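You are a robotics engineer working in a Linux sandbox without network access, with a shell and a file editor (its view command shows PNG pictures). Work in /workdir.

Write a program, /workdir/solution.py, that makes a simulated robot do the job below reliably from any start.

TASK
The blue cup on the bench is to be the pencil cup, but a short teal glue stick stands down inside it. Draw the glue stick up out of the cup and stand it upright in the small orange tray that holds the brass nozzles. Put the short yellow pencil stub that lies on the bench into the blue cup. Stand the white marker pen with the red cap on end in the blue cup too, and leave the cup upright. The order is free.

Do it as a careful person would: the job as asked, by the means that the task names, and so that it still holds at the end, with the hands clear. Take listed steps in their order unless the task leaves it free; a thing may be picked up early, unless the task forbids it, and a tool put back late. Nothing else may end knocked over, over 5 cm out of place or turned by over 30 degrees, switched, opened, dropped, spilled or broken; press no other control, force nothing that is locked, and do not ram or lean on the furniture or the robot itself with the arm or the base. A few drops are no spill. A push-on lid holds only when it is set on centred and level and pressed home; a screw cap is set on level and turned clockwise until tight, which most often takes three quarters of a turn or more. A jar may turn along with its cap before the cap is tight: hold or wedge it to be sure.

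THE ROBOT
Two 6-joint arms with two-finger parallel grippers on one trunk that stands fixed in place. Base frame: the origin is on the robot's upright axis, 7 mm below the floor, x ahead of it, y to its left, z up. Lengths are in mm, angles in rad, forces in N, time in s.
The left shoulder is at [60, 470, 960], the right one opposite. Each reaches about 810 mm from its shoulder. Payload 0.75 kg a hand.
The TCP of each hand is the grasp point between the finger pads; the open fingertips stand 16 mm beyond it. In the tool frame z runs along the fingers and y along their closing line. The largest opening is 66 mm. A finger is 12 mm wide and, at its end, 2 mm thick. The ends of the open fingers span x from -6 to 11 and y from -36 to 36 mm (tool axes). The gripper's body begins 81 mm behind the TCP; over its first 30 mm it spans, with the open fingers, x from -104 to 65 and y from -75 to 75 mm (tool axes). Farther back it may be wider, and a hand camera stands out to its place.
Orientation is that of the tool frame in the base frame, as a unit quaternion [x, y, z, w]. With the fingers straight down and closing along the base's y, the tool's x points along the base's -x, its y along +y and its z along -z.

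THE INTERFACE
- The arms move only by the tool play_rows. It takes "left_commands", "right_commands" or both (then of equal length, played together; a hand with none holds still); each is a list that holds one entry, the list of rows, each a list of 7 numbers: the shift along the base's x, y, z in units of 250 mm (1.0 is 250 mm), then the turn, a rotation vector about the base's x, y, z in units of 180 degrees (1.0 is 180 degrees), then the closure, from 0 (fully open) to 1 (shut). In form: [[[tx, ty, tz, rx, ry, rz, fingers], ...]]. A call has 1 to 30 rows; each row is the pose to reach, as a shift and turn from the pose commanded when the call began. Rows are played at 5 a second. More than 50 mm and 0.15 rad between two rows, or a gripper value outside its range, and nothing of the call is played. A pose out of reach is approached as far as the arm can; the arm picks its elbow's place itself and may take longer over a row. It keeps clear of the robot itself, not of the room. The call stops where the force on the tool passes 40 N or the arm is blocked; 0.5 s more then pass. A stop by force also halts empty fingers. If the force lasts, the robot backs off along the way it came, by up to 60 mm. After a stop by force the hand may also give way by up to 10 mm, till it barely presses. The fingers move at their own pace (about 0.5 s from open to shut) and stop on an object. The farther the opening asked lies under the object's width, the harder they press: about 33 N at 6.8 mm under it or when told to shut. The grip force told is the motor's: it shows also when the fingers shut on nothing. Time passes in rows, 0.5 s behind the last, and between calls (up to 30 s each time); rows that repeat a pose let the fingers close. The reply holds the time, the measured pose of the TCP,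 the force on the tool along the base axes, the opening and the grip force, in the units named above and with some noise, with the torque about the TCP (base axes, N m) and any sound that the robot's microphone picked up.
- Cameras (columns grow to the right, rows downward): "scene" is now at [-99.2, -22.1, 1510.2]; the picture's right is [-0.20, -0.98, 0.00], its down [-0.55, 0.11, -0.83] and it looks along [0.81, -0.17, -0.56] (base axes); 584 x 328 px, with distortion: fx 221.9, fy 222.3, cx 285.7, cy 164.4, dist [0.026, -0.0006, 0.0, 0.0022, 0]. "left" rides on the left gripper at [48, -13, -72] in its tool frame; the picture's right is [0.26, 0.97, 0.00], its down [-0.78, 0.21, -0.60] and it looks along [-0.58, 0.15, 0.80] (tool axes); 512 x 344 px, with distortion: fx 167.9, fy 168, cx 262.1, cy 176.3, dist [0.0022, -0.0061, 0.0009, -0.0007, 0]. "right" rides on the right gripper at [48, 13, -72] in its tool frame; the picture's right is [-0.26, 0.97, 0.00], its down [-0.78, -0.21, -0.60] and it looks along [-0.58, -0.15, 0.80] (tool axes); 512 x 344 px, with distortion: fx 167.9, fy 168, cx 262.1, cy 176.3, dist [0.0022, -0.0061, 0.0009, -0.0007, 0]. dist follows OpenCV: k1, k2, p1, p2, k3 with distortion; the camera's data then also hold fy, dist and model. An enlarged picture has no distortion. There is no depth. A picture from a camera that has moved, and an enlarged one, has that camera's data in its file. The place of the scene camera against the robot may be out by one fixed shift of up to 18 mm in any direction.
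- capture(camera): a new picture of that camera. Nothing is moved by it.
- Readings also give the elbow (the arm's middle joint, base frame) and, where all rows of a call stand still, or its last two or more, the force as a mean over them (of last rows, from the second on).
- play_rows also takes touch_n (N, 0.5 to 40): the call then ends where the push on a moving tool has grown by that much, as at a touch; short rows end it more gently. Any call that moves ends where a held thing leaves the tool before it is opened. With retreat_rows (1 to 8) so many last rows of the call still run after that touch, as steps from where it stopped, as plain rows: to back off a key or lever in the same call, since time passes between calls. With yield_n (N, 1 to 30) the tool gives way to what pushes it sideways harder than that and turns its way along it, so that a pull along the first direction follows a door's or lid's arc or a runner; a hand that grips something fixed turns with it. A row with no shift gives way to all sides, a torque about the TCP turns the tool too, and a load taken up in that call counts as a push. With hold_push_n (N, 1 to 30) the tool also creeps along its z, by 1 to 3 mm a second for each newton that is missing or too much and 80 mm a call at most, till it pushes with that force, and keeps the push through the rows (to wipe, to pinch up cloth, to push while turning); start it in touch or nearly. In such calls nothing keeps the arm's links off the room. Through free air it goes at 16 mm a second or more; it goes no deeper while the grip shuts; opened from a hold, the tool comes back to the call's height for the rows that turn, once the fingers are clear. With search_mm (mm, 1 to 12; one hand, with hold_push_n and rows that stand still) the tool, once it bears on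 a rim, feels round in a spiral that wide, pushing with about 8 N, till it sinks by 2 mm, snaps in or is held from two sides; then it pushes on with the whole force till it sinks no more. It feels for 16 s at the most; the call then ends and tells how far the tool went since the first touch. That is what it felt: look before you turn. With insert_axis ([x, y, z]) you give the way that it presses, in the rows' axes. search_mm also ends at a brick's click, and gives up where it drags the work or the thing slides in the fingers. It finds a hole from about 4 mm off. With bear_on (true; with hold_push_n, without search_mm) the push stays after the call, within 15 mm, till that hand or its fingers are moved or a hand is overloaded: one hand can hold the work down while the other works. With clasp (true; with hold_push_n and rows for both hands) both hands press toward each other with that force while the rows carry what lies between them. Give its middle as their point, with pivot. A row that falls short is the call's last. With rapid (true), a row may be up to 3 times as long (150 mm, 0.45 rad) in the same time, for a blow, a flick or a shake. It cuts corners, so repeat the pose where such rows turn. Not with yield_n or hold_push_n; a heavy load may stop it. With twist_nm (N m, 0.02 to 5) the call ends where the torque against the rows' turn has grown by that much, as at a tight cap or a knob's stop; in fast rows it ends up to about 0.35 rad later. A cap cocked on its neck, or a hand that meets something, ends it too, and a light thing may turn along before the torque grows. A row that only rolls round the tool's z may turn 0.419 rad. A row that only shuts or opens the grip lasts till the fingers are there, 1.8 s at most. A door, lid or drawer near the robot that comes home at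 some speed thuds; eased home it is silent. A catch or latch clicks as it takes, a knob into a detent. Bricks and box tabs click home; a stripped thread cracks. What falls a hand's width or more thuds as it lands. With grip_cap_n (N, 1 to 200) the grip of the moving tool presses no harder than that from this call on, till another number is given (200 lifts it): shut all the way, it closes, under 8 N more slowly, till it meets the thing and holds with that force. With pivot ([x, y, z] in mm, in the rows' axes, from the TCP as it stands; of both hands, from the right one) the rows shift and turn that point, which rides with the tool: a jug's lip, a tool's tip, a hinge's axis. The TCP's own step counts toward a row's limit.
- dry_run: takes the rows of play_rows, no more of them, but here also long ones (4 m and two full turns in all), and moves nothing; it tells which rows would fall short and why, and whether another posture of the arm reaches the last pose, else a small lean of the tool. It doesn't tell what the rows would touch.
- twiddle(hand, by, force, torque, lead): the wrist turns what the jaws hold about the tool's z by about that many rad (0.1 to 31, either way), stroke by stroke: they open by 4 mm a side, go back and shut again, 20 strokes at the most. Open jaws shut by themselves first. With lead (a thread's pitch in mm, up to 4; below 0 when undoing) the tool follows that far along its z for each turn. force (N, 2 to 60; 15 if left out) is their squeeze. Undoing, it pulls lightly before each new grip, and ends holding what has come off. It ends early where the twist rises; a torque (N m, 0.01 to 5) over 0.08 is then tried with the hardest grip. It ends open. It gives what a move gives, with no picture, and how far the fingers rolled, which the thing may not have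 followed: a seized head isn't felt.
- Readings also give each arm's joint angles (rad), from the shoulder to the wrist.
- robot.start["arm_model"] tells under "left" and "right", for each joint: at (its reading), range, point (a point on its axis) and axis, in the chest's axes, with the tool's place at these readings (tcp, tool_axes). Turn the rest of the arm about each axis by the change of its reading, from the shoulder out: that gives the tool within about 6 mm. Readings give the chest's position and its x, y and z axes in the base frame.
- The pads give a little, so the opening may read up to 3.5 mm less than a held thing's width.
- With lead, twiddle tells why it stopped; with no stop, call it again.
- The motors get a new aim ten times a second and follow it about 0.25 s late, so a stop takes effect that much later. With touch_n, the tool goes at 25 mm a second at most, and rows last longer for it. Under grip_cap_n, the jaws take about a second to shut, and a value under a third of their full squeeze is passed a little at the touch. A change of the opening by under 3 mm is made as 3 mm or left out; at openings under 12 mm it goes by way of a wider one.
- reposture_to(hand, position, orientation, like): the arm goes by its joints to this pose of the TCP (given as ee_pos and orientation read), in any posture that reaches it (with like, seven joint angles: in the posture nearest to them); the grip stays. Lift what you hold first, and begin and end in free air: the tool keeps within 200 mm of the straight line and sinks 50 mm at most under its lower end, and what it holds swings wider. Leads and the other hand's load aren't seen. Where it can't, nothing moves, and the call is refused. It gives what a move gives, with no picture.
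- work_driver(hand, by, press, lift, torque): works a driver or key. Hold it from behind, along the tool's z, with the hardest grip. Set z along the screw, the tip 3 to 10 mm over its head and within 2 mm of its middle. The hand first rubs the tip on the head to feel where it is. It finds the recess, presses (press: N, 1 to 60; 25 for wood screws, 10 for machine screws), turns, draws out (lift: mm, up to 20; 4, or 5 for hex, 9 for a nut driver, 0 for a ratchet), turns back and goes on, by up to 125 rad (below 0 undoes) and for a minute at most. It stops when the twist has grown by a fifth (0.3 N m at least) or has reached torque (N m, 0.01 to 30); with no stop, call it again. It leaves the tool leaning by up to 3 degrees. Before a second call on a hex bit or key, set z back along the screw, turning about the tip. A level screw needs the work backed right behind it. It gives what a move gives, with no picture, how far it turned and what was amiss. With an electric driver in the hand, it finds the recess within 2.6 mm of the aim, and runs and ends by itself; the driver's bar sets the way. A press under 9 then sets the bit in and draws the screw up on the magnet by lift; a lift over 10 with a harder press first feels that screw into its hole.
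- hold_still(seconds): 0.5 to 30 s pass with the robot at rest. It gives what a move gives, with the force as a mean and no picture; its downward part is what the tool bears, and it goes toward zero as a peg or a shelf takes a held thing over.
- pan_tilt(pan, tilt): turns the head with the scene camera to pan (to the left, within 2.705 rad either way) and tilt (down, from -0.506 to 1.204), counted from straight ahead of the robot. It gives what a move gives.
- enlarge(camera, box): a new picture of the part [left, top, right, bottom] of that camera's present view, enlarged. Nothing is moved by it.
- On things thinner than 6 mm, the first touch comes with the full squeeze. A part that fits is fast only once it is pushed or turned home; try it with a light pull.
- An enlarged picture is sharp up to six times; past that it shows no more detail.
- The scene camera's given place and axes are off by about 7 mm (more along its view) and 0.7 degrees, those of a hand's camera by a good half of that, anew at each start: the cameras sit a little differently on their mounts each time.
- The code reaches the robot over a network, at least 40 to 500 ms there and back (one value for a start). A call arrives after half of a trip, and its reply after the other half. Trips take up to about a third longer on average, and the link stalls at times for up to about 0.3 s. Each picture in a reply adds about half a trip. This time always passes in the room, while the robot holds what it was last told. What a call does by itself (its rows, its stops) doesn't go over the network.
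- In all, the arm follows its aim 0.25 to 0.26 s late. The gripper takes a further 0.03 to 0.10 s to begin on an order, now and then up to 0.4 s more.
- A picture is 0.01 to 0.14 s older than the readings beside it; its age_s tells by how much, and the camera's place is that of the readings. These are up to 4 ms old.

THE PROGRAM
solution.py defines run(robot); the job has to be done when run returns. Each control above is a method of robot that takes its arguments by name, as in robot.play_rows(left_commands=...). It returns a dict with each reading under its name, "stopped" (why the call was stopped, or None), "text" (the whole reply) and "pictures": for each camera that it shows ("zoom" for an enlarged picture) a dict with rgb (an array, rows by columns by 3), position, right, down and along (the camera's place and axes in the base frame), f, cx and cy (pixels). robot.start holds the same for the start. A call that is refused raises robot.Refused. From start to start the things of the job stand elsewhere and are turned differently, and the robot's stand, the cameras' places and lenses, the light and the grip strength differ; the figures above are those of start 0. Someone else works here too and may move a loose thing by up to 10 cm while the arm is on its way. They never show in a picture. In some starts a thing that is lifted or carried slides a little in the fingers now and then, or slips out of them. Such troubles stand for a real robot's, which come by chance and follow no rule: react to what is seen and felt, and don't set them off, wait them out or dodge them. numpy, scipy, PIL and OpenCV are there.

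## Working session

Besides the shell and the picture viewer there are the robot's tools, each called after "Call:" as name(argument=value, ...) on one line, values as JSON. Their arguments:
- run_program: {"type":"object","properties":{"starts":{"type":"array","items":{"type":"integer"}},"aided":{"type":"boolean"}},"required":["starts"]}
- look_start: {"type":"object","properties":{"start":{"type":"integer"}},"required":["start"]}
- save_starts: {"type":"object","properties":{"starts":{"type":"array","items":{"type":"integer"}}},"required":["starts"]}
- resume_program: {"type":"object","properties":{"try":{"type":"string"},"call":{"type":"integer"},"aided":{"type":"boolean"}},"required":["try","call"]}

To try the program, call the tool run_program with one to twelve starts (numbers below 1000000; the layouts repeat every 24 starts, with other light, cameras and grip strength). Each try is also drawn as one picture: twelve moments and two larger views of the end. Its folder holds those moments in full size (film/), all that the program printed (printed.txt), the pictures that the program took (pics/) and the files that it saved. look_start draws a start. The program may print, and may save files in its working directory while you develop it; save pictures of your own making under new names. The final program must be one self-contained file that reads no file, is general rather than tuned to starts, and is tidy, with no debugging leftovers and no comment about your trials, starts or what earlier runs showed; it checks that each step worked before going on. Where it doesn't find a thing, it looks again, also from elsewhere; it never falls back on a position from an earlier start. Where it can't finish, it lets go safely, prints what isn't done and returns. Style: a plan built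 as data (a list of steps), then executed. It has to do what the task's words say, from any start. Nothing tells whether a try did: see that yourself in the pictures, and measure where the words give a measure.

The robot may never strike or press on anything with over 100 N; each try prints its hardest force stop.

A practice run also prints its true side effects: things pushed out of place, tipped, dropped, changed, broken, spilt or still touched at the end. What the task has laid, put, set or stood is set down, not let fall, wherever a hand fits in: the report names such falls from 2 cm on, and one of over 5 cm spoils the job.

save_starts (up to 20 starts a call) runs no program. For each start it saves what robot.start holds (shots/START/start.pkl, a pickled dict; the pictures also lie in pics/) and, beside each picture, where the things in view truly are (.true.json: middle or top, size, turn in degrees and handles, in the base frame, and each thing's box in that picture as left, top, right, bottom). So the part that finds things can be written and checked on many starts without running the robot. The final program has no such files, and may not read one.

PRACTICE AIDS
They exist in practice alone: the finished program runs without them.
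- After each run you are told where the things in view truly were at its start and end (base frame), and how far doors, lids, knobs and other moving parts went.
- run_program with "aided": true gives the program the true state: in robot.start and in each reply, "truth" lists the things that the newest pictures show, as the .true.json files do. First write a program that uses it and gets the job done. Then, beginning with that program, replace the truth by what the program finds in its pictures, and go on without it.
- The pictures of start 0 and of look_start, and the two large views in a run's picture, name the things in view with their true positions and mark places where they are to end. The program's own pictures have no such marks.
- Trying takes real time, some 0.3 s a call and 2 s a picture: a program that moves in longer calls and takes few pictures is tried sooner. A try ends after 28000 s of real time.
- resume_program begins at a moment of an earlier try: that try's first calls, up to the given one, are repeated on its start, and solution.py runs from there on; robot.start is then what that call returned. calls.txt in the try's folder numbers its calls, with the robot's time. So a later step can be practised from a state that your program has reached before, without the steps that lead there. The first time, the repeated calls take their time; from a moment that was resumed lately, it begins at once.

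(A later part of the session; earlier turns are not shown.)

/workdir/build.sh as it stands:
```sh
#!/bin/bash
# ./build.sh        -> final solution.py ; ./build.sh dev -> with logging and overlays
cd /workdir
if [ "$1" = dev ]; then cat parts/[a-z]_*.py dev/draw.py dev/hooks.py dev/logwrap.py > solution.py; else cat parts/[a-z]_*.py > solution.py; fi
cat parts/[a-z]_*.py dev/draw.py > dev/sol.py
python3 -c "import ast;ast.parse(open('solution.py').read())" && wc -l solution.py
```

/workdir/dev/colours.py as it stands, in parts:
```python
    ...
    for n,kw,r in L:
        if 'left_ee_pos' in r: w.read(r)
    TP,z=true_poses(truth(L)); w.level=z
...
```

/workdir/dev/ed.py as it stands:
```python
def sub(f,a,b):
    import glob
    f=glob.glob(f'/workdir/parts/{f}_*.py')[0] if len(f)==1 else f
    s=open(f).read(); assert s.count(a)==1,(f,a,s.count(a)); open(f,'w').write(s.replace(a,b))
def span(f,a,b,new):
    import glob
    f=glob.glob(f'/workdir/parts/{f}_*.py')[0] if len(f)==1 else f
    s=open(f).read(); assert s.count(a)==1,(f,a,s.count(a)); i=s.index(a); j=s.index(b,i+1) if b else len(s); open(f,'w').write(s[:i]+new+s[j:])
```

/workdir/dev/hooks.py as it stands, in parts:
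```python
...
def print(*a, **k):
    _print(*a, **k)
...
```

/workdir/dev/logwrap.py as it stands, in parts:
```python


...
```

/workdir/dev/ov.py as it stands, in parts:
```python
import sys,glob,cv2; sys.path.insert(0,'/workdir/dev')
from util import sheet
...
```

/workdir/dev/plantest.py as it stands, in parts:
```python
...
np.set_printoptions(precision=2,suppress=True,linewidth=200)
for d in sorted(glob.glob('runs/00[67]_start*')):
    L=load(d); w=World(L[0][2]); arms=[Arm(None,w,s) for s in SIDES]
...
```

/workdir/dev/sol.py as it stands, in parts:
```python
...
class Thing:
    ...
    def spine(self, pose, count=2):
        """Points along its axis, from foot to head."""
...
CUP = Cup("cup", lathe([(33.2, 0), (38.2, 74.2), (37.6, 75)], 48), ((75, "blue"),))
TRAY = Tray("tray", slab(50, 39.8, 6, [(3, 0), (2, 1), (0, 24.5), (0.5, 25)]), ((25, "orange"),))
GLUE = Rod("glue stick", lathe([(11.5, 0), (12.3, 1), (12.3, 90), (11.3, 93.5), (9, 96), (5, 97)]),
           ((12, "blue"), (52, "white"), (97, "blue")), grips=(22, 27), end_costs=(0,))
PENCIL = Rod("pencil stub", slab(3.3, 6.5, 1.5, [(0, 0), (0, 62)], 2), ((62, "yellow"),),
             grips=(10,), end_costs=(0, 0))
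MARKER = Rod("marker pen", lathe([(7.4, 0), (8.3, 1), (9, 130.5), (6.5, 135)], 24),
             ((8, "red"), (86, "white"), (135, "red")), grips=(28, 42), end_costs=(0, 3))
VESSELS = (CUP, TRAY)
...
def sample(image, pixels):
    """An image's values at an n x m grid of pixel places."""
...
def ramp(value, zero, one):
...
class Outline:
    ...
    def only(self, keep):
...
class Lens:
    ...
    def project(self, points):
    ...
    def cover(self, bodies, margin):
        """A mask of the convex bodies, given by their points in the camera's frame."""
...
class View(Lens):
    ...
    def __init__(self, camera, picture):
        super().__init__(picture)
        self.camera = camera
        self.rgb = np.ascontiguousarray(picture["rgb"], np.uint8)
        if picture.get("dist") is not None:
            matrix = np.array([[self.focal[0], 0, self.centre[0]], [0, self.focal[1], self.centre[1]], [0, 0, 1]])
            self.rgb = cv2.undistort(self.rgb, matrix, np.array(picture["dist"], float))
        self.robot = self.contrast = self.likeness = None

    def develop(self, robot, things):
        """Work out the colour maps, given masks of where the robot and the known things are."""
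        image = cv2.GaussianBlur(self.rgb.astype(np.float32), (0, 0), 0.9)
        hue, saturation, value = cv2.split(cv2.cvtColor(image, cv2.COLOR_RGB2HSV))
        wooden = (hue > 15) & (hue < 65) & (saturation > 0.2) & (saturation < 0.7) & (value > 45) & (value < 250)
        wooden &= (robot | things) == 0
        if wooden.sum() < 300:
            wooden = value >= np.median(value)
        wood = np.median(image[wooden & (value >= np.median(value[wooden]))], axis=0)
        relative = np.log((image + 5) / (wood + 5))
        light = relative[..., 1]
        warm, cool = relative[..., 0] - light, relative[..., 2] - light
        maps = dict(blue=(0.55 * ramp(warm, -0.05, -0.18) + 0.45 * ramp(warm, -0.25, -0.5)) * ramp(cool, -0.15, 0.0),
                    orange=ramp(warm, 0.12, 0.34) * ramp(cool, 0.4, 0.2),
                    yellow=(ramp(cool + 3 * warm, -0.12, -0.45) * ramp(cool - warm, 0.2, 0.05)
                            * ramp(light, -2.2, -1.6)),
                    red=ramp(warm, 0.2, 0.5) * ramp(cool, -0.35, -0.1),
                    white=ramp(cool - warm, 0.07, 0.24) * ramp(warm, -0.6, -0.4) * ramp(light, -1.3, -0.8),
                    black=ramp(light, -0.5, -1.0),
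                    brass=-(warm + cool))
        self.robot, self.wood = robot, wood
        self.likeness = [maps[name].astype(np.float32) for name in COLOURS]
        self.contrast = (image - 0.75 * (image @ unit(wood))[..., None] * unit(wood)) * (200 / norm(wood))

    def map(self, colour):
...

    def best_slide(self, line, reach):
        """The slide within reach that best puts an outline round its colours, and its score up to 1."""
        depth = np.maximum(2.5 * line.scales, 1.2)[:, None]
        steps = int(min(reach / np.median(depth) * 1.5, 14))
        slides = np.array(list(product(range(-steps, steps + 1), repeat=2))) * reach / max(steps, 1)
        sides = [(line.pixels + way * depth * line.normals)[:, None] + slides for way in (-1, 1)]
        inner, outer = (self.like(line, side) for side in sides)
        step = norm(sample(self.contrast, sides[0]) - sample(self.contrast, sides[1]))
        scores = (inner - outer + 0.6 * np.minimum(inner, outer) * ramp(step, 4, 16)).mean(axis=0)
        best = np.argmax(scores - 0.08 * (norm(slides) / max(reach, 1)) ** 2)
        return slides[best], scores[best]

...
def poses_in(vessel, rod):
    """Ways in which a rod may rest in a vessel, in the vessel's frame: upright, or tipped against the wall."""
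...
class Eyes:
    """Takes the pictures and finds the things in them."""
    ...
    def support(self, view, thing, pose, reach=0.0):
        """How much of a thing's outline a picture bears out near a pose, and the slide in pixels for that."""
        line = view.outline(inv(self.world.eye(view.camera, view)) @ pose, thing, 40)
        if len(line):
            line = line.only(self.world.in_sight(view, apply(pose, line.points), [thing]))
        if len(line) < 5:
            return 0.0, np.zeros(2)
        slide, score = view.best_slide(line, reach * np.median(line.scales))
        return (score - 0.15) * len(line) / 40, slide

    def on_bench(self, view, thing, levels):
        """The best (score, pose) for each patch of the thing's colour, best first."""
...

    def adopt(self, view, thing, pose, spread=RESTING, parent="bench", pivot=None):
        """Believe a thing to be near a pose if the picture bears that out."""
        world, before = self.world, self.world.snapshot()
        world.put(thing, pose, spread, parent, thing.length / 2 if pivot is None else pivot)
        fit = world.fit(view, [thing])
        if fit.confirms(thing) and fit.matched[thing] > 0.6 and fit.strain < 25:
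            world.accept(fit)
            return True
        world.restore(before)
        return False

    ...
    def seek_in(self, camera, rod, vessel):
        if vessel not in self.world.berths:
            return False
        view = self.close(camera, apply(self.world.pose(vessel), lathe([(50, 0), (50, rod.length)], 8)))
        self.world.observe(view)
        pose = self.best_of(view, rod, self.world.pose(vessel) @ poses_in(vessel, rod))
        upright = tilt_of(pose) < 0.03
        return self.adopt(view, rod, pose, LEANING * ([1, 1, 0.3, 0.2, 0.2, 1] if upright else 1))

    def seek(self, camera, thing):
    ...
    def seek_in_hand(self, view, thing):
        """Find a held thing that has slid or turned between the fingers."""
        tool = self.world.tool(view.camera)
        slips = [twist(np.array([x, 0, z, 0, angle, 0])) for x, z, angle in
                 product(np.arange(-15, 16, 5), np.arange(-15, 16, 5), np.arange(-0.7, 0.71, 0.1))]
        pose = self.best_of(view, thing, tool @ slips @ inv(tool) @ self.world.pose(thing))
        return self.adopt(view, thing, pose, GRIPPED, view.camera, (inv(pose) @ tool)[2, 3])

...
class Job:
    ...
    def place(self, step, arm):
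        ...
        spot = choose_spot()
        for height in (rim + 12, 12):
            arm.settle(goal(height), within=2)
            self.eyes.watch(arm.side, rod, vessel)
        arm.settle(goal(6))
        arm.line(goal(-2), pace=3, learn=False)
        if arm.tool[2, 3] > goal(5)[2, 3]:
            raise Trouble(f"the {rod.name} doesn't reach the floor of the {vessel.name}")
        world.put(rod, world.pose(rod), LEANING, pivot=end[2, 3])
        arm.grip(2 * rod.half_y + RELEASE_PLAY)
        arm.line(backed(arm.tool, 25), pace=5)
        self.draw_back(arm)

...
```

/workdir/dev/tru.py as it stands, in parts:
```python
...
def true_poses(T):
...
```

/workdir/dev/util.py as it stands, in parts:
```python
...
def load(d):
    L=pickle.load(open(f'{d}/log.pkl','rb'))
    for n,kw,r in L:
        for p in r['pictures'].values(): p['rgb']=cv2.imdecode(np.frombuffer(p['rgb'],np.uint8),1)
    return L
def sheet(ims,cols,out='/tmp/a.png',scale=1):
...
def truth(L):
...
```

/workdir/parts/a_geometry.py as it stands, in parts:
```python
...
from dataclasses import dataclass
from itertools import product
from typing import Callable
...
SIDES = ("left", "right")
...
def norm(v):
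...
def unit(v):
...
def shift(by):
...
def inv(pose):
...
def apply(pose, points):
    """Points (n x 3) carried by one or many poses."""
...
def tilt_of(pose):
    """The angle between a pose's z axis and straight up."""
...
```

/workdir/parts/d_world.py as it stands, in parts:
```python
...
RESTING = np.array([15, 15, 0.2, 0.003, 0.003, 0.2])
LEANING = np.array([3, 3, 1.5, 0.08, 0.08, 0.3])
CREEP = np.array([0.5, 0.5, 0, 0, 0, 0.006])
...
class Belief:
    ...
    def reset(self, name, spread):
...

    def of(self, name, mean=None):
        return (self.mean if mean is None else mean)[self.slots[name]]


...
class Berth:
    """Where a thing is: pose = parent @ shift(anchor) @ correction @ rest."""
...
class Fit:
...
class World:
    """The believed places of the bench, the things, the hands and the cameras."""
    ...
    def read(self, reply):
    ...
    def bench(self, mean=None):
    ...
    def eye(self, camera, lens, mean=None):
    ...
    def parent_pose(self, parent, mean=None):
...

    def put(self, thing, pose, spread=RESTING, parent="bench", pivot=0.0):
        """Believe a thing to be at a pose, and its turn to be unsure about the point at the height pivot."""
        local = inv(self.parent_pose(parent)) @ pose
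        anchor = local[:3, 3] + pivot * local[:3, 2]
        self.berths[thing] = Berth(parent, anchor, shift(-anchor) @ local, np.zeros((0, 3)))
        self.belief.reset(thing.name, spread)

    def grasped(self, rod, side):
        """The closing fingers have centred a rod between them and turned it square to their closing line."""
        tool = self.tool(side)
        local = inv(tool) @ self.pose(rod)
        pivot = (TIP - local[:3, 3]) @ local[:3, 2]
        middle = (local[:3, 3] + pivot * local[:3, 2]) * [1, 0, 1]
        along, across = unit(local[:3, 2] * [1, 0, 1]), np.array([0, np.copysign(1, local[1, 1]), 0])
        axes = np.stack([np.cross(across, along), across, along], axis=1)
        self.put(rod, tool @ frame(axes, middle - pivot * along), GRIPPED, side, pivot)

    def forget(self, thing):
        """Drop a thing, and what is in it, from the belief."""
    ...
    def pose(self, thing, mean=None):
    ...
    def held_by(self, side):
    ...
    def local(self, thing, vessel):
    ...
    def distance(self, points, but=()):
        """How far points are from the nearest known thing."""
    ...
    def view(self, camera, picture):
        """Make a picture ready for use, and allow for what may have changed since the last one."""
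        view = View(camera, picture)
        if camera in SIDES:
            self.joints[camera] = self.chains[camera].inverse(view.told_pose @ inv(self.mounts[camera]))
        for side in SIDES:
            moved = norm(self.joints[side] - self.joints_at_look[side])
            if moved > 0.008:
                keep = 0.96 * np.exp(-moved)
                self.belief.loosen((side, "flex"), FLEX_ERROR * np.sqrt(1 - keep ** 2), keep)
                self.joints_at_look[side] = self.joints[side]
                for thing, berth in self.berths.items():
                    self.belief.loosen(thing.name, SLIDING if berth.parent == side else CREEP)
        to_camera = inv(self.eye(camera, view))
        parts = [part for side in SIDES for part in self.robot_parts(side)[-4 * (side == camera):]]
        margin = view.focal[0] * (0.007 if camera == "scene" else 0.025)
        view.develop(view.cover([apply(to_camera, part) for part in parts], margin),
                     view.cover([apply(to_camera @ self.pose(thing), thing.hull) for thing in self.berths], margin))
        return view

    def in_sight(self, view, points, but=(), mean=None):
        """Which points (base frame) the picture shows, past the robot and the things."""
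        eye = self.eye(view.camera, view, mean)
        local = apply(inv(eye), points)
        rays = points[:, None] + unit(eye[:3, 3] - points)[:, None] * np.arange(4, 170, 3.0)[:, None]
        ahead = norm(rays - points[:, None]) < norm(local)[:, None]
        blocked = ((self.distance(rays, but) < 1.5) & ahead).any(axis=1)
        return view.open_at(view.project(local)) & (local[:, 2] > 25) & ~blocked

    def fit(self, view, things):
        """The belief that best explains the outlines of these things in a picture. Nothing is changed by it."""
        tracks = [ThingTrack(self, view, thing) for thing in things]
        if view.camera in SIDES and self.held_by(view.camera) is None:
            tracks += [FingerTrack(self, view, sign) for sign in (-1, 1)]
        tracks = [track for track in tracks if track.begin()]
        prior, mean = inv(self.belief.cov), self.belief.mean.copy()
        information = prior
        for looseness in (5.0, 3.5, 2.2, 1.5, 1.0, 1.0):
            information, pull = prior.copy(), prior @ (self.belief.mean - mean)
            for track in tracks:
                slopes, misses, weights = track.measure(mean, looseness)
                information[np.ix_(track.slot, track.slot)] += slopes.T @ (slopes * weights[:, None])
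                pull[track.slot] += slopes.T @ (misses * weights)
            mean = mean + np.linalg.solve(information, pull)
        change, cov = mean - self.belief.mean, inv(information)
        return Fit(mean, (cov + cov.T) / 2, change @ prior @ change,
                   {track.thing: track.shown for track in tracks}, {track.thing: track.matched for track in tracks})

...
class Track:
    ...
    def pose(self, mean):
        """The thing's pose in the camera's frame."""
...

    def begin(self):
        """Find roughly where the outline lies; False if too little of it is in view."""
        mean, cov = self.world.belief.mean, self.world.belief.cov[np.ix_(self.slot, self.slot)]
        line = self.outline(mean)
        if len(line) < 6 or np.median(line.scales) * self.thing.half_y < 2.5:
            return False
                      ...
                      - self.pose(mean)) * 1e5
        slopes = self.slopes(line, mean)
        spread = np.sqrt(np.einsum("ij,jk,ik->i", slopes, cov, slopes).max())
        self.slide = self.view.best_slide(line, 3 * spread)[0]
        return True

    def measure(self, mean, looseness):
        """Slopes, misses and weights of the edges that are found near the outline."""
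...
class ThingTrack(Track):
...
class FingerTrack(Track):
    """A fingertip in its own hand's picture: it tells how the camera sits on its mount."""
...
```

View /tmp/a.png

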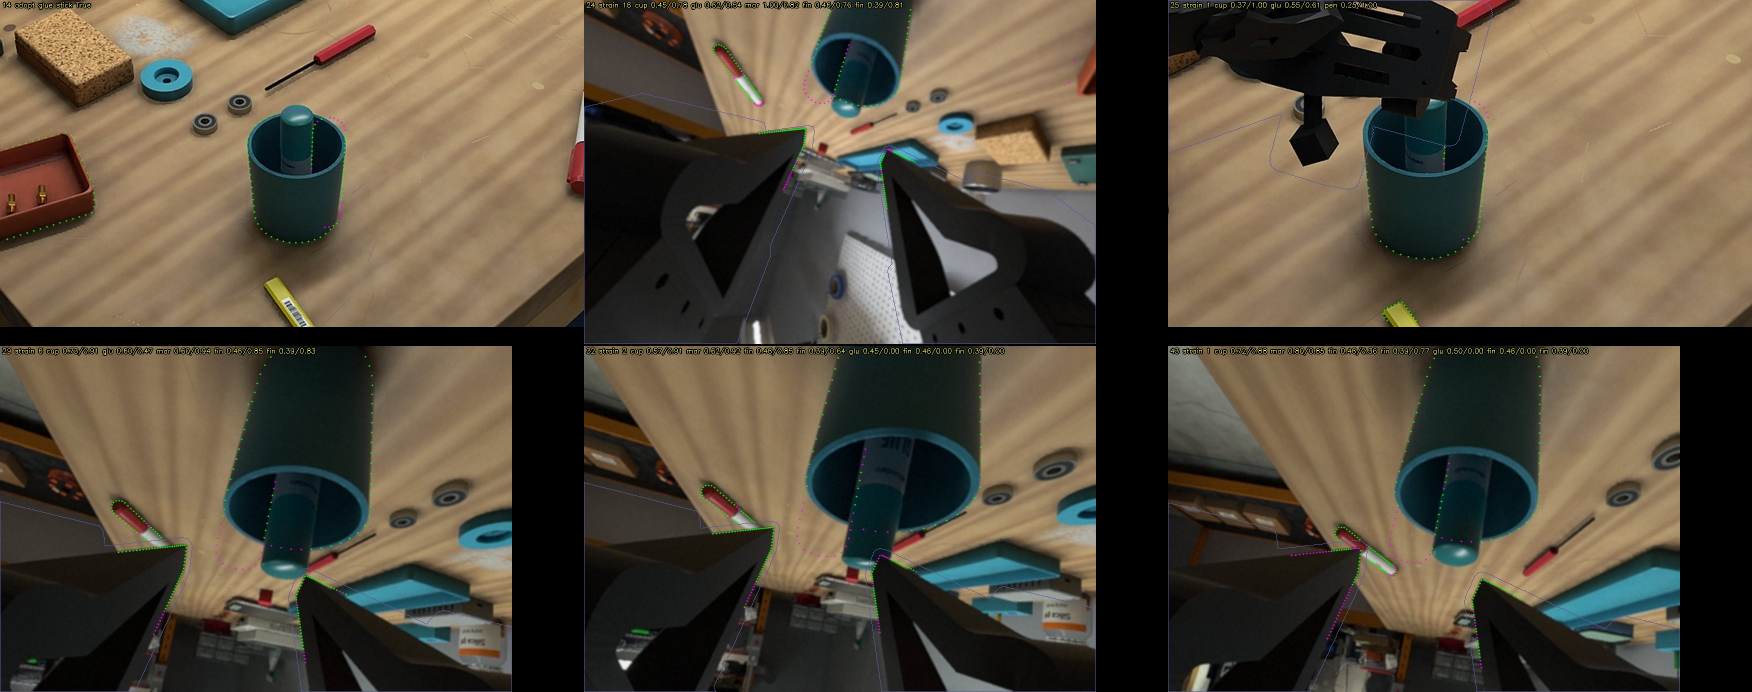

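```bash
cd /workdir && python3 - <<'EOF'
import sys; sys.path.insert(0,'/workdir/dev')
from ed import *
sub('d',"np.arange(4, 170, 3.0)","np.arange(1.5, 170, 3.0)")
sub('d',"(self.distance(rays, but) < 1.5)","(self.distance(rays, but) < 0.5)")
sub('d','''        return Fit(mean, (cov + cov.T) / 2, change @ prior @ change,
''','''        tracks = [track for track in tracks if track.thing in things]
        return Fit(mean, (cov + cov.T) / 2, change @ prior @ change,
''')
sub('d','''        view.develop(view.cover([apply(to_camera, part) for part in parts], margin),
                     view.cover([apply(to_camera @ self.pose(thing), thing.hull) for thing in self.berths], margin))
''','''        bodies = {thing: apply(to_camera @ self.pose(thing), thing.hull) for thing in self.berths}
        view.develop(view.cover([apply(to_camera, part) for part in parts], margin), view.cover(bodies.values(), margin))
        view.explained = cv2.morphologyEx(view.cover([bodies[vessel] for vessel in VESSELS if vessel in bodies], 0),
                                          cv2.MORPH_GRADIENT, np.ones((9, 9), np.uint8))
''')
sub('c',"self.robot = self.contrast = self.likeness = None","self.robot = self.explained = self.contrast = self.likeness = None")
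sub('f','''            line = line.only(self.world.in_sight(view, apply(pose, line.points), [thing]))
''','''            fresh = sample(view.explained, line.pixels[:, None])[:, 0] == 0
            line = line.only(fresh & self.world.in_sight(view, apply(pose, line.points), [thing]))
''')
EOF
./build.sh dev; cat > dev/findtest.py <<'EOF'
import sys,glob,time; sys.path.insert(0,'dev')
from util import *
from tru import *
np.set_printoptions(precision=1,suppress=True,linewidth=200)
for d in sorted(glob.glob('runs/00[67]_start*')):
    L=load(d); w=World(L[0][2])
    for n,kw,r in L:
        if 'left_ee_pos' in r: w.read(r)
    class R: start=L[0][2]
    e=Eyes(R,w); TP,z=true_poses(truth(L))
    P=[p for n,kw,r in L[1:] for p in r['pictures'].values()]
    out=d[-2:]; t0=time.time()
    def rep(c,t,v):
        px=lambda p:v.project(apply(inv(v.told_pose),t.spine(p,3)[1:2]))[0]
        return ' '.join(f"{s:.2f}{'*' if norm(px(p)-px(TP[t]))<v.focal[0]*.05 else ''}" for s,p in c[:2]).ljust(11)
    v=w.view('scene',P[0]); out+=' cup '+rep(e.on_bench(v,CUP,960+np.arange(-330,90,30)),CUP,v)
    v=w.view('scene',P[3]); c=e.on_bench(v,CUP,960+np.arange(-330,90,10)); w.level=c[0][1][2,3]; ok=e.adopt(v,CUP,c[0][1]); out+=f'{c[0][0]:.2f} dz{w.bench()-z:4.0f}'
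    poses=w.pose(CUP)@poses_in(CUP,GLUE); sc=np.array([e.support(v,GLUE,p)[0] for p in poses]); off=norm(GLUE.spine(poses)[:,1,:2]-w.pose(CUP)[:2,3])
    ok=e.adopt(v,GLUE,poses[sc.argmax()],LEANING)
    out+=f' glue {sc.max():.2f} up {sc[poses[:,2,2]>.999].max():.2f} wrong {sc[off>9].max():.2f} t{np.degrees(tilt_of(poses[sc.argmax()])):2.0f} {ok and w.local(GLUE,CUP)[:2,3]}'.ljust(50)
    for t,k in((TRAY,4),(MARKER,5),(PENCIL,6),(GLUE,3)):
        w.forget(GLUE); out+='|'+t.name[:3]
        for p in (P[2],P[k]):
            v=w.view('scene',p); out+=' '+rep(e.on_bench(v,t,[w.bench()]),t,v)
    print(out,f'{time.time()-t0:.0f}s')
EOF
python3 dev/findtest.py
```

```text
1464 solution.py
24 cup 0.57* 0.12 0.67 dz   2 glue 0.26 up 0.26 wrong 0.19 t 0 [-10.  -22.6]   |tra 0.80* 0.03  0.85*      |mar 0.59* 0.09  0.72* 0.46*|pen 0.60* 0.41  0.82* 0.38 |glu 0.25 0.10   0.24        1s
25 cup 0.60* 0.21 0.69 dz  15 glue 0.22 up 0.22 wrong 0.19 t 0 [-12.3 -22.4]   |tra 0.73*       0.80* -0.06|mar 0.54* 0.08  0.55* 0.07 |pen 0.54* 0.39  0.75* 0.52 |glu 0.28 0.05   0.26        1s
26 cup 0.60* 0.19 0.59 dz  12 glue 0.19 up 0.19 wrong 0.17 t 0 [-11.5 -22.3]   |tra 0.78* 0.23  0.85*      |mar 0.39* 0.07  0.38*      |pen 0.65* 0.44  0.72* 0.36 |glu 0.23 0.11   0.26        1s
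27 cup 0.58* 0.13 0.67 dz  36 glue 0.23 up 0.23 wrong 0.19 t 0 [-14.1 -22.6]   |tra 0.69 0.11   0.83       |mar 0.61* 0.09  0.68* 0.12 |pen 0.59        0.76       |glu 0.24 0.11   0.22        1s
28 cup 0.63* 0.19 0.68 dz  19 glue 0.23 up 0.23 wrong 0.20 t 0 [-11.7 -22.4]   |tra 0.69* 0.03  0.77*      |mar 0.56* 0.11  0.59* 0.20 |pen 0.61* 0.20  0.85*      |glu 0.24 0.14   0.27        1s
29 cup 0.61* 0.29 0.66 dz  24 glue 0.21 up 0.21 wrong 0.17 t 0 [-10.7 -23. ]   |tra 0.80* 0.39  0.84* 0.06 |mar 0.70* 0.42* 0.76* 0.51*|pen 0.63*       0.81*      |glu 0.24 0.15   0.23 0.21   1s
30 cup 0.59* 0.21 0.63 dz  11 glue 0.19 up 0.19 wrong 0.17 t 0 [-11.8 -22.4]   |tra 0.66* 0.02  0.77* 0.10 |mar 0.44* 0.08  0.44* 0.11 |pen 0.64* 0.47  0.76* 0.54 |glu 0.27 0.03   0.26        1s
31 cup 0.52* 0.15 0.57 dz  -1 glue 0.18 up 0.18 wrong 0.16 t 0 False           |tra 0.69*       0.83* 0.01 |mar 0.59* 0.07  0.77* 0.50*|pen 0.58* 0.24  0.69* 0.43 |glu 0.22 0.10   0.25        1s
32 cup 0.58* 0.17 0.66 dz  13 glue 0.19 up 0.18 wrong 0.19 t16 [  0.7 -22.3]   |tra 0.59*       0.68*      |mar 0.68* 0.08  0.78* 0.46*|pen 0.59* 0.31  0.65*      |glu 0.24 0.13   0.23        1s
33 cup 0.59* 0.16 0.59 dz  -7 glue 0.24 up 0.24 wrong 0.18 t 0 [ -8.6 -24.3]   |tra 0.64*       0.72*      |mar 0.52* 0.08  0.53* 0.09 |pen 0.56* 0.28  0.69* 0.30 |glu 0.25 0.14   0.25 0.15   1s
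34 cup 0.62* 0.16 0.68 dz  19 glue 0.23 up 0.23 wrong 0.18 t 0 [-13.  -22.5]   |tra 0.76*       0.85* 0.08 |mar 0.53* 0.09  0.59* 0.09 |pen 0.54* 0.45  0.72* 0.23 |glu 0.27 0.12   0.27        1s
35 cup 0.56* 0.19 0.63 dz  -5 glue 0.21 up 0.21 wrong 0.20 t 0 False           |tra 0.72* 0.18  0.84* -0.02|mar 0.70* 0.42* 0.78* 0.47*|pen 0.70* 0.52  0.80* 0.62 |glu 0.24 0.15   0.23 0.13   2s
36 cup 0.54* 0.14 0.54 dz   4 glue 0.16 up 0.16 wrong 0.16 t 0 False           |tra 0.71*       0.82*      |mar 0.41* 0.07  0.46* 0.10 |pen 0.65* 0.56  0.84*      |glu 0.21 0.10   0.25        1s
37 cup 0.58* 0.22 0.63 dz  12 glue 0.24 up 0.24 wrong 0.17 t 0 [-14.  22.]     |tra 0.79* 0.33  0.85*      |mar 0.73* 0.41* 0.80* 0.46*|pen 0.58* 0.16  0.66*      |glu 0.25 0.12   0.27 0.23   1s
38 cup 0.58* 0.11 0.64 dz   1 glue 0.20 up 0.20 wrong 0.17 t 0 [-11.7 -22.9]   |tra 0.80*       0.83*      |mar 0.60* 0.05  0.72* 0.10 |pen 0.60* 0.44  0.74* 0.18 |glu 0.23 0.14   0.24        1s
39 cup 0.60* 0.18 0.60 dz  12 glue 0.21 up 0.21 wrong 0.20 t 0 [-15.5 -20.2]   |tra 0.62*       0.74*      |mar 0.71* 0.07  0.69* 0.13 |pen 0.69* 0.44  0.85*      |glu 0.23 0.09   0.23        1s
40 cup 0.56* 0.13 0.63 dz   7 glue 0.21 up 0.21 wrong 0.18 t 0 [-13.5 -22.1]   |tra 0.72* 0.10  0.75*      |mar 0.50* 0.10  0.60* 0.12 |pen 0.70* 0.39  0.84* 0.28 |glu 0.24 0.09   0.25        1s
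41 cup 0.59* 0.16 0.63 dz   7 glue 0.21 up 0.21 wrong 0.19 t 0 [-14.5 -22.3]   |tra 0.69*       0.78*      |mar 0.66* 0.39* 0.75*      |pen 0.59* 0.44  0.71* 0.54 |glu 0.25        0.25        1s
42 cup 0.56* 0.26 0.61 dz  22 glue 0.15 up 0.15 wrong 0.15 t30 False           |tra 0.65* 0.01  0.78*      |mar 0.53* 0.09  0.56*      |pen 0.61* 0.35  0.77*      |glu 0.25 0.11   0.27        1s
43 cup 0.60* 0.15 0.64 dz   5 glue 0.21 up 0.21 wrong 0.18 t 0 [-12.  -22.6]   |tra 0.68*       0.78* 0.05 |mar 0.49* 0.35* 0.51* 0.40*|pen 0.69* 0.15  0.78* 0.20 |glu 0.25 0.11   0.27        1s
44 cup 0.62* 0.31 0.65 dz   2 glue 0.17 up 0.17 wrong 0.17 t 0 [-22.7 -10.8]   |tra 0.64*       0.70*      |mar 0.58* 0.07  0.70*      |pen 0.64* 0.43  0.84*      |glu 0.22 0.08   0.25        1s
45 cup 0.57* 0.17 0.66 dz   9 glue 0.18 up 0.17 wrong 0.18 t16 False           |tra 0.66* 0.12  0.78* -0.01|mar 0.64* 0.37* 0.64* 0.39*|pen 0.72* 0.31  0.81*      |glu 0.25        0.26        1s
46 cup 0.58* 0.14 0.62 dz  17 glue 0.16 up 0.16 wrong 0.15 t 0 [-14.4 -21. ]   |tra 0.71* 0.05  0.84* 0.06 |mar 0.59* 0.37* 0.63* 0.46*|pen 0.64* 0.36  0.82* 0.12 |glu 0.22 0.10   0.24        2s
47 cup 0.60* 0.17 0.66 dz   8 glue 0.22 up 0.22 wrong 0.17 t 0 [ -9.8 -23.1]   |tra 0.62* 0.07  0.66*      |mar 0.69* 0.09  0.80*      |pen 0.62*       0.81*      |glu 0.24 0.14   0.23        1s
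```

```bash
cd /workdir && python3 - <<'EOF'
import sys; sys.path.insert(0,'/workdir/dev')
from ed import *
sub('d','''    def of(self, name, mean=None):''','''    def tie(self, name, function):
        """Let the first entries of a block err along with a function of the whole state."""
        mixing = np.eye(len(self.mean))
        slopes = (np.array([function(self.mean + nudge) for nudge in 1e-5 * mixing]) - function(self.mean)).T * 1e5
        mixing[self.slots[name][:len(slopes)]] += slopes
        self.cov = mixing @ self.cov @ mixing.T

    def of(self, name, mean=None):''')
span('d',"    def put(","    def grasped(",'''    def put(self, thing, pose, spread, source, parent="bench", pivot=0.0):
        """Believe a thing to be at a pose, and its turn to be unsure about the point at the height pivot.

        source gives, for a state, the frame against which the pose is known; the thing shares that frame's error.
        """
        local = inv(self.parent_pose(parent)) @ pose
        anchor = local[:3, 3] + pivot * local[:3, 2]
        self.berths[thing] = Berth(parent, anchor, shift(-anchor) @ local, np.zeros((0, 3)))
        self.belief.reset(thing.name, spread)
        known = inv(source(mean=None)) @ pose
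        self.belief.tie(thing.name, lambda mean: (inv(self.parent_pose(parent, mean)) @ source(mean=mean) @ known)[:2, 3])

''')
sub('d',"GRIPPED, side, pivot)","GRIPPED, partial(self.tool, side), side, pivot)")
sub('a',"from itertools","from functools import partial\nfrom itertools")
span('d',"        tracks = [ThingTrack(self, view, thing) for thing in things]","        return Fit(",'''        queue = [ThingTrack(self, view, thing) for thing in sorted(things, key=lambda thing: -thing.half_y)]
        if view.camera in SIDES and self.held_by(view.camera) is None:
            queue = [FingerTrack(self, view, sign) for sign in (-1, 1)] + queue
        prior, mean, cov, tracks = inv(self.belief.cov), self.belief.mean, self.belief.cov, []

        def improve(looseness):
            information, pull = prior.copy(), prior @ (self.belief.mean - mean)
            for track in tracks:
                slopes, misses, weights = track.measure(mean, looseness)
                information[np.ix_(track.slot, track.slot)] += slopes.T @ (slopes * weights[:, None])
                pull[track.slot] += slopes.T @ (misses * weights)
            return mean + np.linalg.solve(information, pull), inv(information)

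        for newcomer in queue:
            if newcomer.begin(mean, cov):
                tracks.append(newcomer)
                for looseness in (5.0, 3.5):
                    mean, cov = improve(looseness)
        for looseness in (2.2, 1.5, 1.0, 1.0):
            mean, cov = improve(looseness)
        change, tracks = mean - self.belief.mean, [track for track in tracks if track.thing in things]
''')
sub('d','''    def begin(self):''','''    def begin(self, mean, cov):''')
sub('d','''        mean, cov = self.world.belief.mean, self.world.belief.cov[np.ix_(self.slot, self.slot)]
''','')
sub('d','slopes, cov, slopes).max())','slopes, cov[np.ix_(self.slot, self.slot)], slopes).max())')
sub('d',"self.view.best_slide(line, 3 * spread)[0]","self.view.best_slide(line, 3 * spread, isinstance(self.thing, Rod))[0]")
sub('c','''    def best_slide(self, line, reach):
        """The slide within reach that best puts an outline round its colours, and its score up to 1."""''','''    def best_slide(self, line, reach, shun_vessels):
        """The slide within reach that best puts an outline round its colours, and its score up to 1."""''')
sub('c','''        scores = (inner - outer + 0.6 * np.minimum(inner, outer) * ramp(step, 4, 16)).mean(axis=0)
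''','''        scores = inner - outer + 0.6 * np.minimum(inner, outer) * ramp(step, 4, 16)
        if shun_vessels:
            scores *= sample(self.vessel_edges, line.pixels[:, None] + slides) == 0
        scores = scores.mean(axis=0)
''')
sub('c',"self.explained","self.vessel_edges")
sub('d','''        view.explained = cv2.morphologyEx(view.cover([bodies[vessel] for vessel in VESSELS if vessel in bodies], 0),
                                          cv2.MORPH_GRADIENT, np.ones((9, 9), np.uint8))
''','''        vessels = view.cover([bodies[vessel] for vessel in VESSELS if vessel in bodies], 0)
        view.vessel_edges = cv2.morphologyEx(vessels, cv2.MORPH_GRADIENT, np.ones((11, 11), np.uint8))
''')
sub('f','''            fresh = sample(view.explained, line.pixels[:, None])[:, 0] == 0
            line = line.only(fresh & self''','''            line = line.only(self''')
sub('f',"reach * np.median(line.scales))","reach * np.median(line.scales), thing not in VESSELS)")
sub('f','''pose, spread=RESTING, parent="bench", pivot=None):''','''pose, spread=RESTING, source=None, parent="bench", pivot=None):''')
sub('f','''        world.put(thing, pose, spread, parent, thing.length / 2 if pivot is None else pivot)
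''','''        source = source or partial(world.eye, view.camera, view)
        world.put(thing, pose, spread, source, parent, thing.length / 2 if pivot is None else pivot)
''')
sub('f','''        upright = tilt_of(pose) < 0.03
        return self.adopt(view, rod, pose, LEANING * ([1, 1, 0.3, 0.2, 0.2, 1] if upright else 1))
''','''        return self.adopt(view, rod, pose, STANDING if tilt_of(pose) < 0.03 else LEANING, partial(self.world.pose, vessel))
''')
sub('f',"GRIPPED, view.camera, (inv","GRIPPED, partial(self.world.tool, view.camera), view.camera, (inv")
sub('d',"LEANING = ","STANDING = np.array([3, 3, 0.5, 0.015, 0.015, 0.01])\nLEANING = ")
sub('h',"LEANING, pivot=end[2, 3])","LEANING, partial(world.tool, arm.side), pivot=end[2, 3])")
sub('dev/findtest.py',"poses[sc.argmax()],LEANING)","poses[sc.argmax()],STANDING,partial(w.pose,CUP))")
sub('dev/findtest.py',"{ok and w.local(GLUE,CUP)[:2,3]}","{ok and w.local(GLUE,CUP)[:2,3]} {ok and round(w.fit(v,[GLUE]).matched[GLUE],2)}")
sub('dev/findtest.py',"    print(out","    if d[-2:] in('35','25','41'): v=w.view('scene',P[6]); IM+=[v.rgb,(v.map('yellow')*255).astype(np.uint8)]\n    print(out")
sub('dev/findtest.py',"for d in sorted","IM=[]\nfor d in sorted")
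open('dev/findtest.py','a').write("sheet(IM,2)\n")
EOF
./build.sh dev; python3 dev/findtest.py | cut -c1-84,137-200
```

```text
1485 solution.py
24 cup 0.57* 0.12 0.67 dz   2 glue 0.26 up 0.26 wrong 0.19 t 0 [3.3 0. ] 0.65  |tra pen 0.61* 0.41  0.82* 0.38 |glu 0.25 0.10   0.24        1s
25 cup 0.60* 0.21 0.69 dz  15 glue 0.22 up 0.22 wrong 0.19 t 0 [ 3.1 -0.1] 0.72|tra pen 0.54* 0.40  0.77* 0.53 |glu 0.28 0.04   0.28        2s
26 cup 0.60* 0.19 0.59 dz  12 glue 0.19 up 0.19 wrong 0.17 t 0 [3.2 0. ] 0.75  |tra pen 0.66* 0.46  0.73* 0.36 |glu 0.23 0.11   0.26        1s
27 cup 0.58* 0.13 0.67 dz  36 glue 0.23 up 0.23 wrong 0.20 t 0 [ 1.  -0.2] 0.69|tra pen 0.58*       0.75*      |glu 0.23 0.11   0.22        1s
28 cup 0.63* 0.19 0.68 dz  19 glue 0.23 up 0.23 wrong 0.20 t 0 [2.5 0.2] 0.7   |tra pen 0.61* 0.19  0.84*      |glu 0.24 0.14   0.25        1s
29 cup 0.61* 0.29 0.66 dz  25 glue 0.21 up 0.21 wrong 0.16 t 0 [2.5 0.2] 0.97  |tra pen 0.64*       0.82*      |glu 0.24 0.15   0.23 0.20   1s
30 cup 0.59* 0.21 0.63 dz  11 glue 0.19 up 0.19 wrong 0.18 t 0 [3.3 0.1] 0.64  |tra pen 0.64* 0.45  0.76* 0.54 |glu 0.26 0.03   0.26        1s
31 cup 0.52* 0.15 0.57 dz  -2 glue 0.18 up 0.18 wrong 0.16 t 0 [3.5 0. ] 0.62  |tra pen 0.58* 0.24  0.69* 0.43 |glu 0.22 0.10   0.25        1s
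32 cup 0.58* 0.17 0.66 dz  12 glue 0.19 up 0.18 wrong 0.19 t16 False False     |tra pen 0.59* 0.31  0.65*      |glu 0.24 0.13   0.23        1s
33 cup 0.59* 0.16 0.59 dz  -7 glue 0.25 up 0.25 wrong 0.19 t 0 [3.6 0.4] 0.78  |tra pen 0.57* 0.28  0.70* 0.30 |glu 0.26 0.13   0.25 0.17   1s
34 cup 0.62* 0.16 0.68 dz  19 glue 0.23 up 0.23 wrong 0.19 t 0 [1.4 0.1] 0.65  |tra pen 0.55* 0.45  0.73* 0.23 |glu 0.27 0.11   0.28        1s
35 cup 0.56* 0.19 0.63 dz  -5 glue 0.21 up 0.21 wrong 0.20 t 0 [ 3.1 -0.1] 0.65|tra pen 0.70* 0.52  0.80* 0.62 |glu 0.25 0.15   0.23 0.13   2s
36 cup 0.54* 0.14 0.54 dz   4 glue 0.16 up 0.15 wrong 0.16 t30 False False     |tra pen 0.65* 0.56  0.84*      |glu 0.21 0.10   0.25        1s
37 cup 0.58* 0.22 0.63 dz  12 glue 0.24 up 0.24 wrong 0.17 t 0 [1.5 0.3] 1.0   |tra pen 0.58* 0.17  0.67*      |glu 0.26 0.13   0.27 0.23   1s
38 cup 0.58* 0.11 0.64 dz   1 glue 0.20 up 0.20 wrong 0.17 t 0 [2.8 0. ] 0.65  |tra pen 0.60* 0.44  0.74* 0.18 |glu 0.24 0.14   0.25        1s
39 cup 0.60* 0.18 0.60 dz  12 glue 0.21 up 0.21 wrong 0.20 t 0 [ 2.8 -0.2] 0.68|tra pen 0.69* 0.44  0.85*      |glu 0.23 0.09   0.22        1s
40 cup 0.56* 0.13 0.63 dz   8 glue 0.22 up 0.22 wrong 0.18 t 0 [ 1.5 -0.1] 0.89|tra pen 0.70* 0.38  0.84* 0.28 |glu 0.24 0.09   0.24        1s
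41 cup 0.59* 0.16 0.63 dz   7 glue 0.21 up 0.21 wrong 0.19 t 0 [2.9 0.1] 0.67  |tra pen 0.59* 0.44  0.71* 0.56 |glu 0.25        0.25        1s
42 cup 0.56* 0.26 0.61 dz  22 glue 0.15 up 0.15 wrong 0.15 t30 False False     |tra pen 0.61* 0.35  0.78*      |glu 0.25 0.11   0.27        1s
43 cup 0.60* 0.15 0.64 dz   5 glue 0.21 up 0.21 wrong 0.18 t 0 [ 3. -0.] 0.78  |tra pen 0.70* 0.15  0.80* 0.20 |glu 0.25 0.11   0.27        1s
44 cup 0.62* 0.31 0.65 dz   2 glue 0.17 up 0.17 wrong 0.17 t 0 [ 1.5 -0.9] 0.7 |tra pen 0.65* 0.41  0.84*      |glu 0.21 0.10   0.24        1s
45 cup 0.57* 0.17 0.66 dz   9 glue 0.18 up 0.17 wrong 0.18 t16 False False     |tra pen 0.72* 0.31  0.81*      |glu 0.25        0.26        1s
46 cup 0.58* 0.14 0.62 dz  17 glue 0.16 up 0.16 wrong 0.15 t 0 [ 1.4 -0.1] 0.75|tra pen 0.64* 0.36  0.82* 0.12 |glu 0.22 0.10   0.24        2s
47 cup 0.60* 0.17 0.66 dz   8 glue 0.22 up 0.22 wrong 0.17 t 0 [2.9 0.4] 0.76  |tra pen 0.62*       0.81*      |glu 0.24 0.14   0.23        1s
```

View /tmp/a.png

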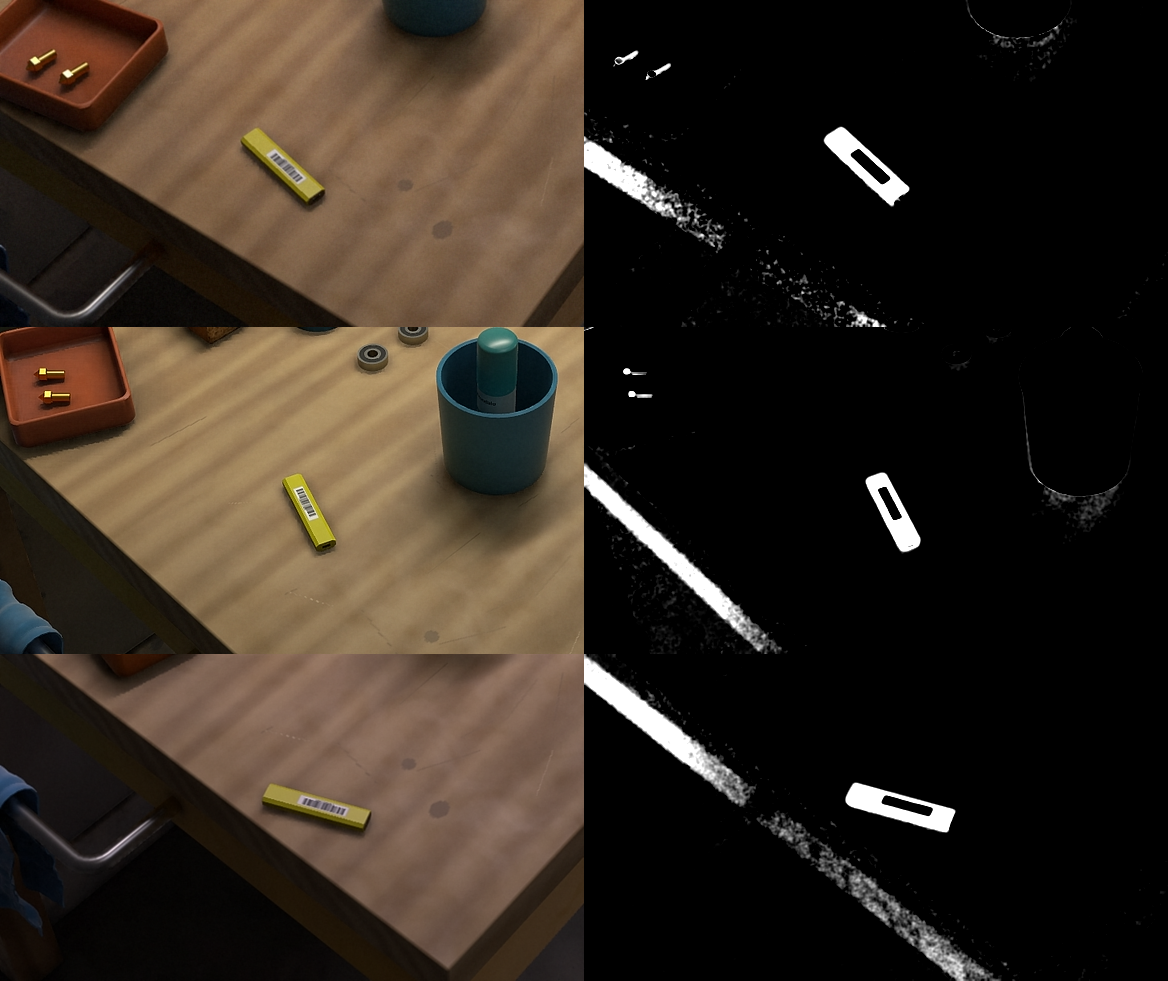

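```bash
cd /workdir && python3 - <<'EOF'
import sys; sys.path.insert(0,'/workdir/dev')
from ed import *
sub('c',"* ramp(light, -2.2, -1.6)),","* (0.45 * ramp(light, -2.2, -1.6) + 0.55 * ramp(light, -1.1, -0.6))),")
sub('c','''        self.contrast = (image - 0.75 * (image @ unit(wood))[..., None] * unit(wood)) * (200 / norm(wood))
''','''        tint = (image - 0.8 * (image @ unit(wood))[..., None] * unit(wood)) * (200 / norm(wood))
        self.contrast = np.dstack([tint, 14 * relative[..., 0]])
''')
sub('b','[(11.5, 0), (12.3, 1), (12.3, 90), (11.3, 93.5), (9, 96), (5, 97)]','[(11.5, 0), (12.3, 1), (12.3, 92), (11.6, 95), (9.5, 97), (5, 97.5)]')
sub('b','((12, "blue"), (52, "white"), (97, "blue"))','((52, "blue"), (97, "blue"))')
EOF
./build.sh dev; python3 dev/findtest.py | cut -c1-84,137-200
```

```text
1486 solution.py
24 cup 0.57* 0.12 0.67 dz   2 glue 0.26 up 0.26 wrong 0.21 t 0 [0.3 0. ] 1.0   |tra pen 0.61* 0.17  0.82*      |glu 0.20 0.14   0.22        1s
25 cup 0.61* 0.21 0.69 dz  14 glue 0.26 up 0.26 wrong 0.22 t 0 [ 0.1 -0.3] 0.97|tra pen 0.55* 0.13  0.76*      |glu 0.24 0.10   0.23        1s
26 cup 0.60* 0.19 0.59 dz  12 glue 0.25 up 0.25 wrong 0.20 t 0 [0.  0.1] 1.0   |tra pen 0.65*       0.75*      |glu 0.20 0.15   0.21        1s
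27 cup 0.59* 0.13 0.67 dz  36 glue 0.23 up 0.23 wrong 0.19 t 0 [-0.6 -0.2] 0.91|tra pen 0.58*       0.75*      |glu 0.21 0.11   0.22        1s
28 cup 0.64* 0.18 0.68 dz  19 glue 0.27 up 0.27 wrong 0.22 t 0 [-0.6  0. ] 0.97|tra pen 0.62*       0.84*      |glu 0.24 0.21   0.24        1s
29 cup 0.62* 0.29 0.66 dz  22 glue 0.28 up 0.28 wrong 0.21 t 0 [-0.4  0.1] 1.0 |tra pen 0.64*       0.74*      |glu 0.20 0.05   0.23 0.21   1s
30 cup 0.60* 0.20 0.63 dz  11 glue 0.28 up 0.28 wrong 0.21 t 0 [0.2 0. ] 0.94  |tra pen 0.64*       0.80*      |glu 0.21 0.04   0.21        1s
31 cup 0.53* 0.15 0.57 dz  -2 glue 0.26 up 0.26 wrong 0.21 t 0 [0.4 0. ] 0.91  |tra pen 0.58*       0.72*      |glu 0.19 0.12   0.21        1s
32 cup 0.58* 0.17 0.66 dz  12 glue 0.25 up 0.25 wrong 0.20 t 0 [-0.4  0. ] 1.0 |tra pen 0.59*       0.74*      |glu 0.20 0.16   0.25        1s
33 cup 0.60* 0.15 0.60 dz  -6 glue 0.24 up 0.24 wrong 0.23 t 0 [0.6 0.2] 0.97  |tra pen 0.57* 0.18  0.70*      |glu 0.20 0.15   0.21 0.19   1s
34 cup 0.62* 0.16 0.68 dz  19 glue 0.27 up 0.27 wrong 0.21 t 0 [-0.2  0. ] 1.0 |tra pen 0.54* 0.27  0.76*      |glu 0.23 0.16   0.22        1s
35 cup 0.57* 0.19 0.63 dz  -5 glue 0.28 up 0.28 wrong 0.21 t 0 [ 0.3 -0.1] 0.95|tra pen 0.69* 0.30  0.78*      |glu 0.21 0.17   0.20 0.13   1s
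36 cup 0.54* 0.14 0.54 dz   4 glue 0.23 up 0.23 wrong 0.20 t 0 [-0.3  0. ] 1.0 |tra pen 0.66*       0.84*      |glu 0.19 0.13   0.21        1s
37 cup 0.59* 0.22 0.64 dz  12 glue 0.30 up 0.30 wrong 0.20 t 0 [-0.1  0.3] 1.0 |tra pen 0.58* 0.09  0.64*      |glu 0.21 0.16   0.25 0.23   2s
38 cup 0.59* 0.12 0.64 dz   0 glue 0.25 up 0.25 wrong 0.21 t 0 [-0.2 -0. ] 0.94|tra pen 0.60*       0.71*      |glu 0.19 0.18   0.21        1s
39 cup 0.61* 0.17 0.60 dz  12 glue 0.24 up 0.24 wrong 0.20 t 0 [-0.2  0.1] 0.94|tra pen 0.69* 0.25  0.84*      |glu 0.19 0.15   0.21        1s
40 cup 0.57* 0.13 0.63 dz   8 glue 0.27 up 0.27 wrong 0.21 t 0 [-0.1 -0.2] 0.97|tra pen 0.69*       0.84*      |glu 0.21 0.14   0.22        1s
41 cup 0.60* 0.16 0.64 dz   7 glue 0.25 up 0.25 wrong 0.21 t 0 [-0.1  0.1] 0.97|tra pen 0.60* 0.29  0.74*      |glu 0.20        0.21        1s
42 cup 0.57* 0.26 0.61 dz  22 glue 0.26 up 0.26 wrong 0.19 t 0 [-0.5 -0.1] 1.0 |tra pen 0.60*       0.76*      |glu 0.19 0.13   0.23        1s
43 cup 0.61* 0.15 0.64 dz   5 glue 0.25 up 0.25 wrong 0.22 t 0 [ 0.  -0.1] 0.97|tra pen 0.70*       0.82*      |glu 0.19 0.14   0.22        1s
44 cup 0.63* 0.31 0.65 dz   2 glue 0.30 up 0.30 wrong 0.22 t 0 [ 0.1 -0.1] 0.97|tra pen 0.65*       0.84*      |glu 0.20 0.19   0.23        1s
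45 cup 0.58* 0.18 0.67 dz   9 glue 0.25 up 0.25 wrong 0.20 t 0 [-0. -0.] 0.97  |tra pen 0.71*       0.82*      |glu 0.21        0.23        1s
46 cup 0.59* 0.15 0.62 dz  17 glue 0.27 up 0.27 wrong 0.20 t 0 [-0.1 -0.1] 0.97|tra pen 0.64*       0.76*      |glu 0.19 0.12   0.21        1s
47 cup 0.61* 0.17 0.66 dz   8 glue 0.25 up 0.25 wrong 0.21 t 0 [-0.1  0.1] 1.0 |tra pen 0.63*       0.82*      |glu 0.21 0.18   0.21        1s
```

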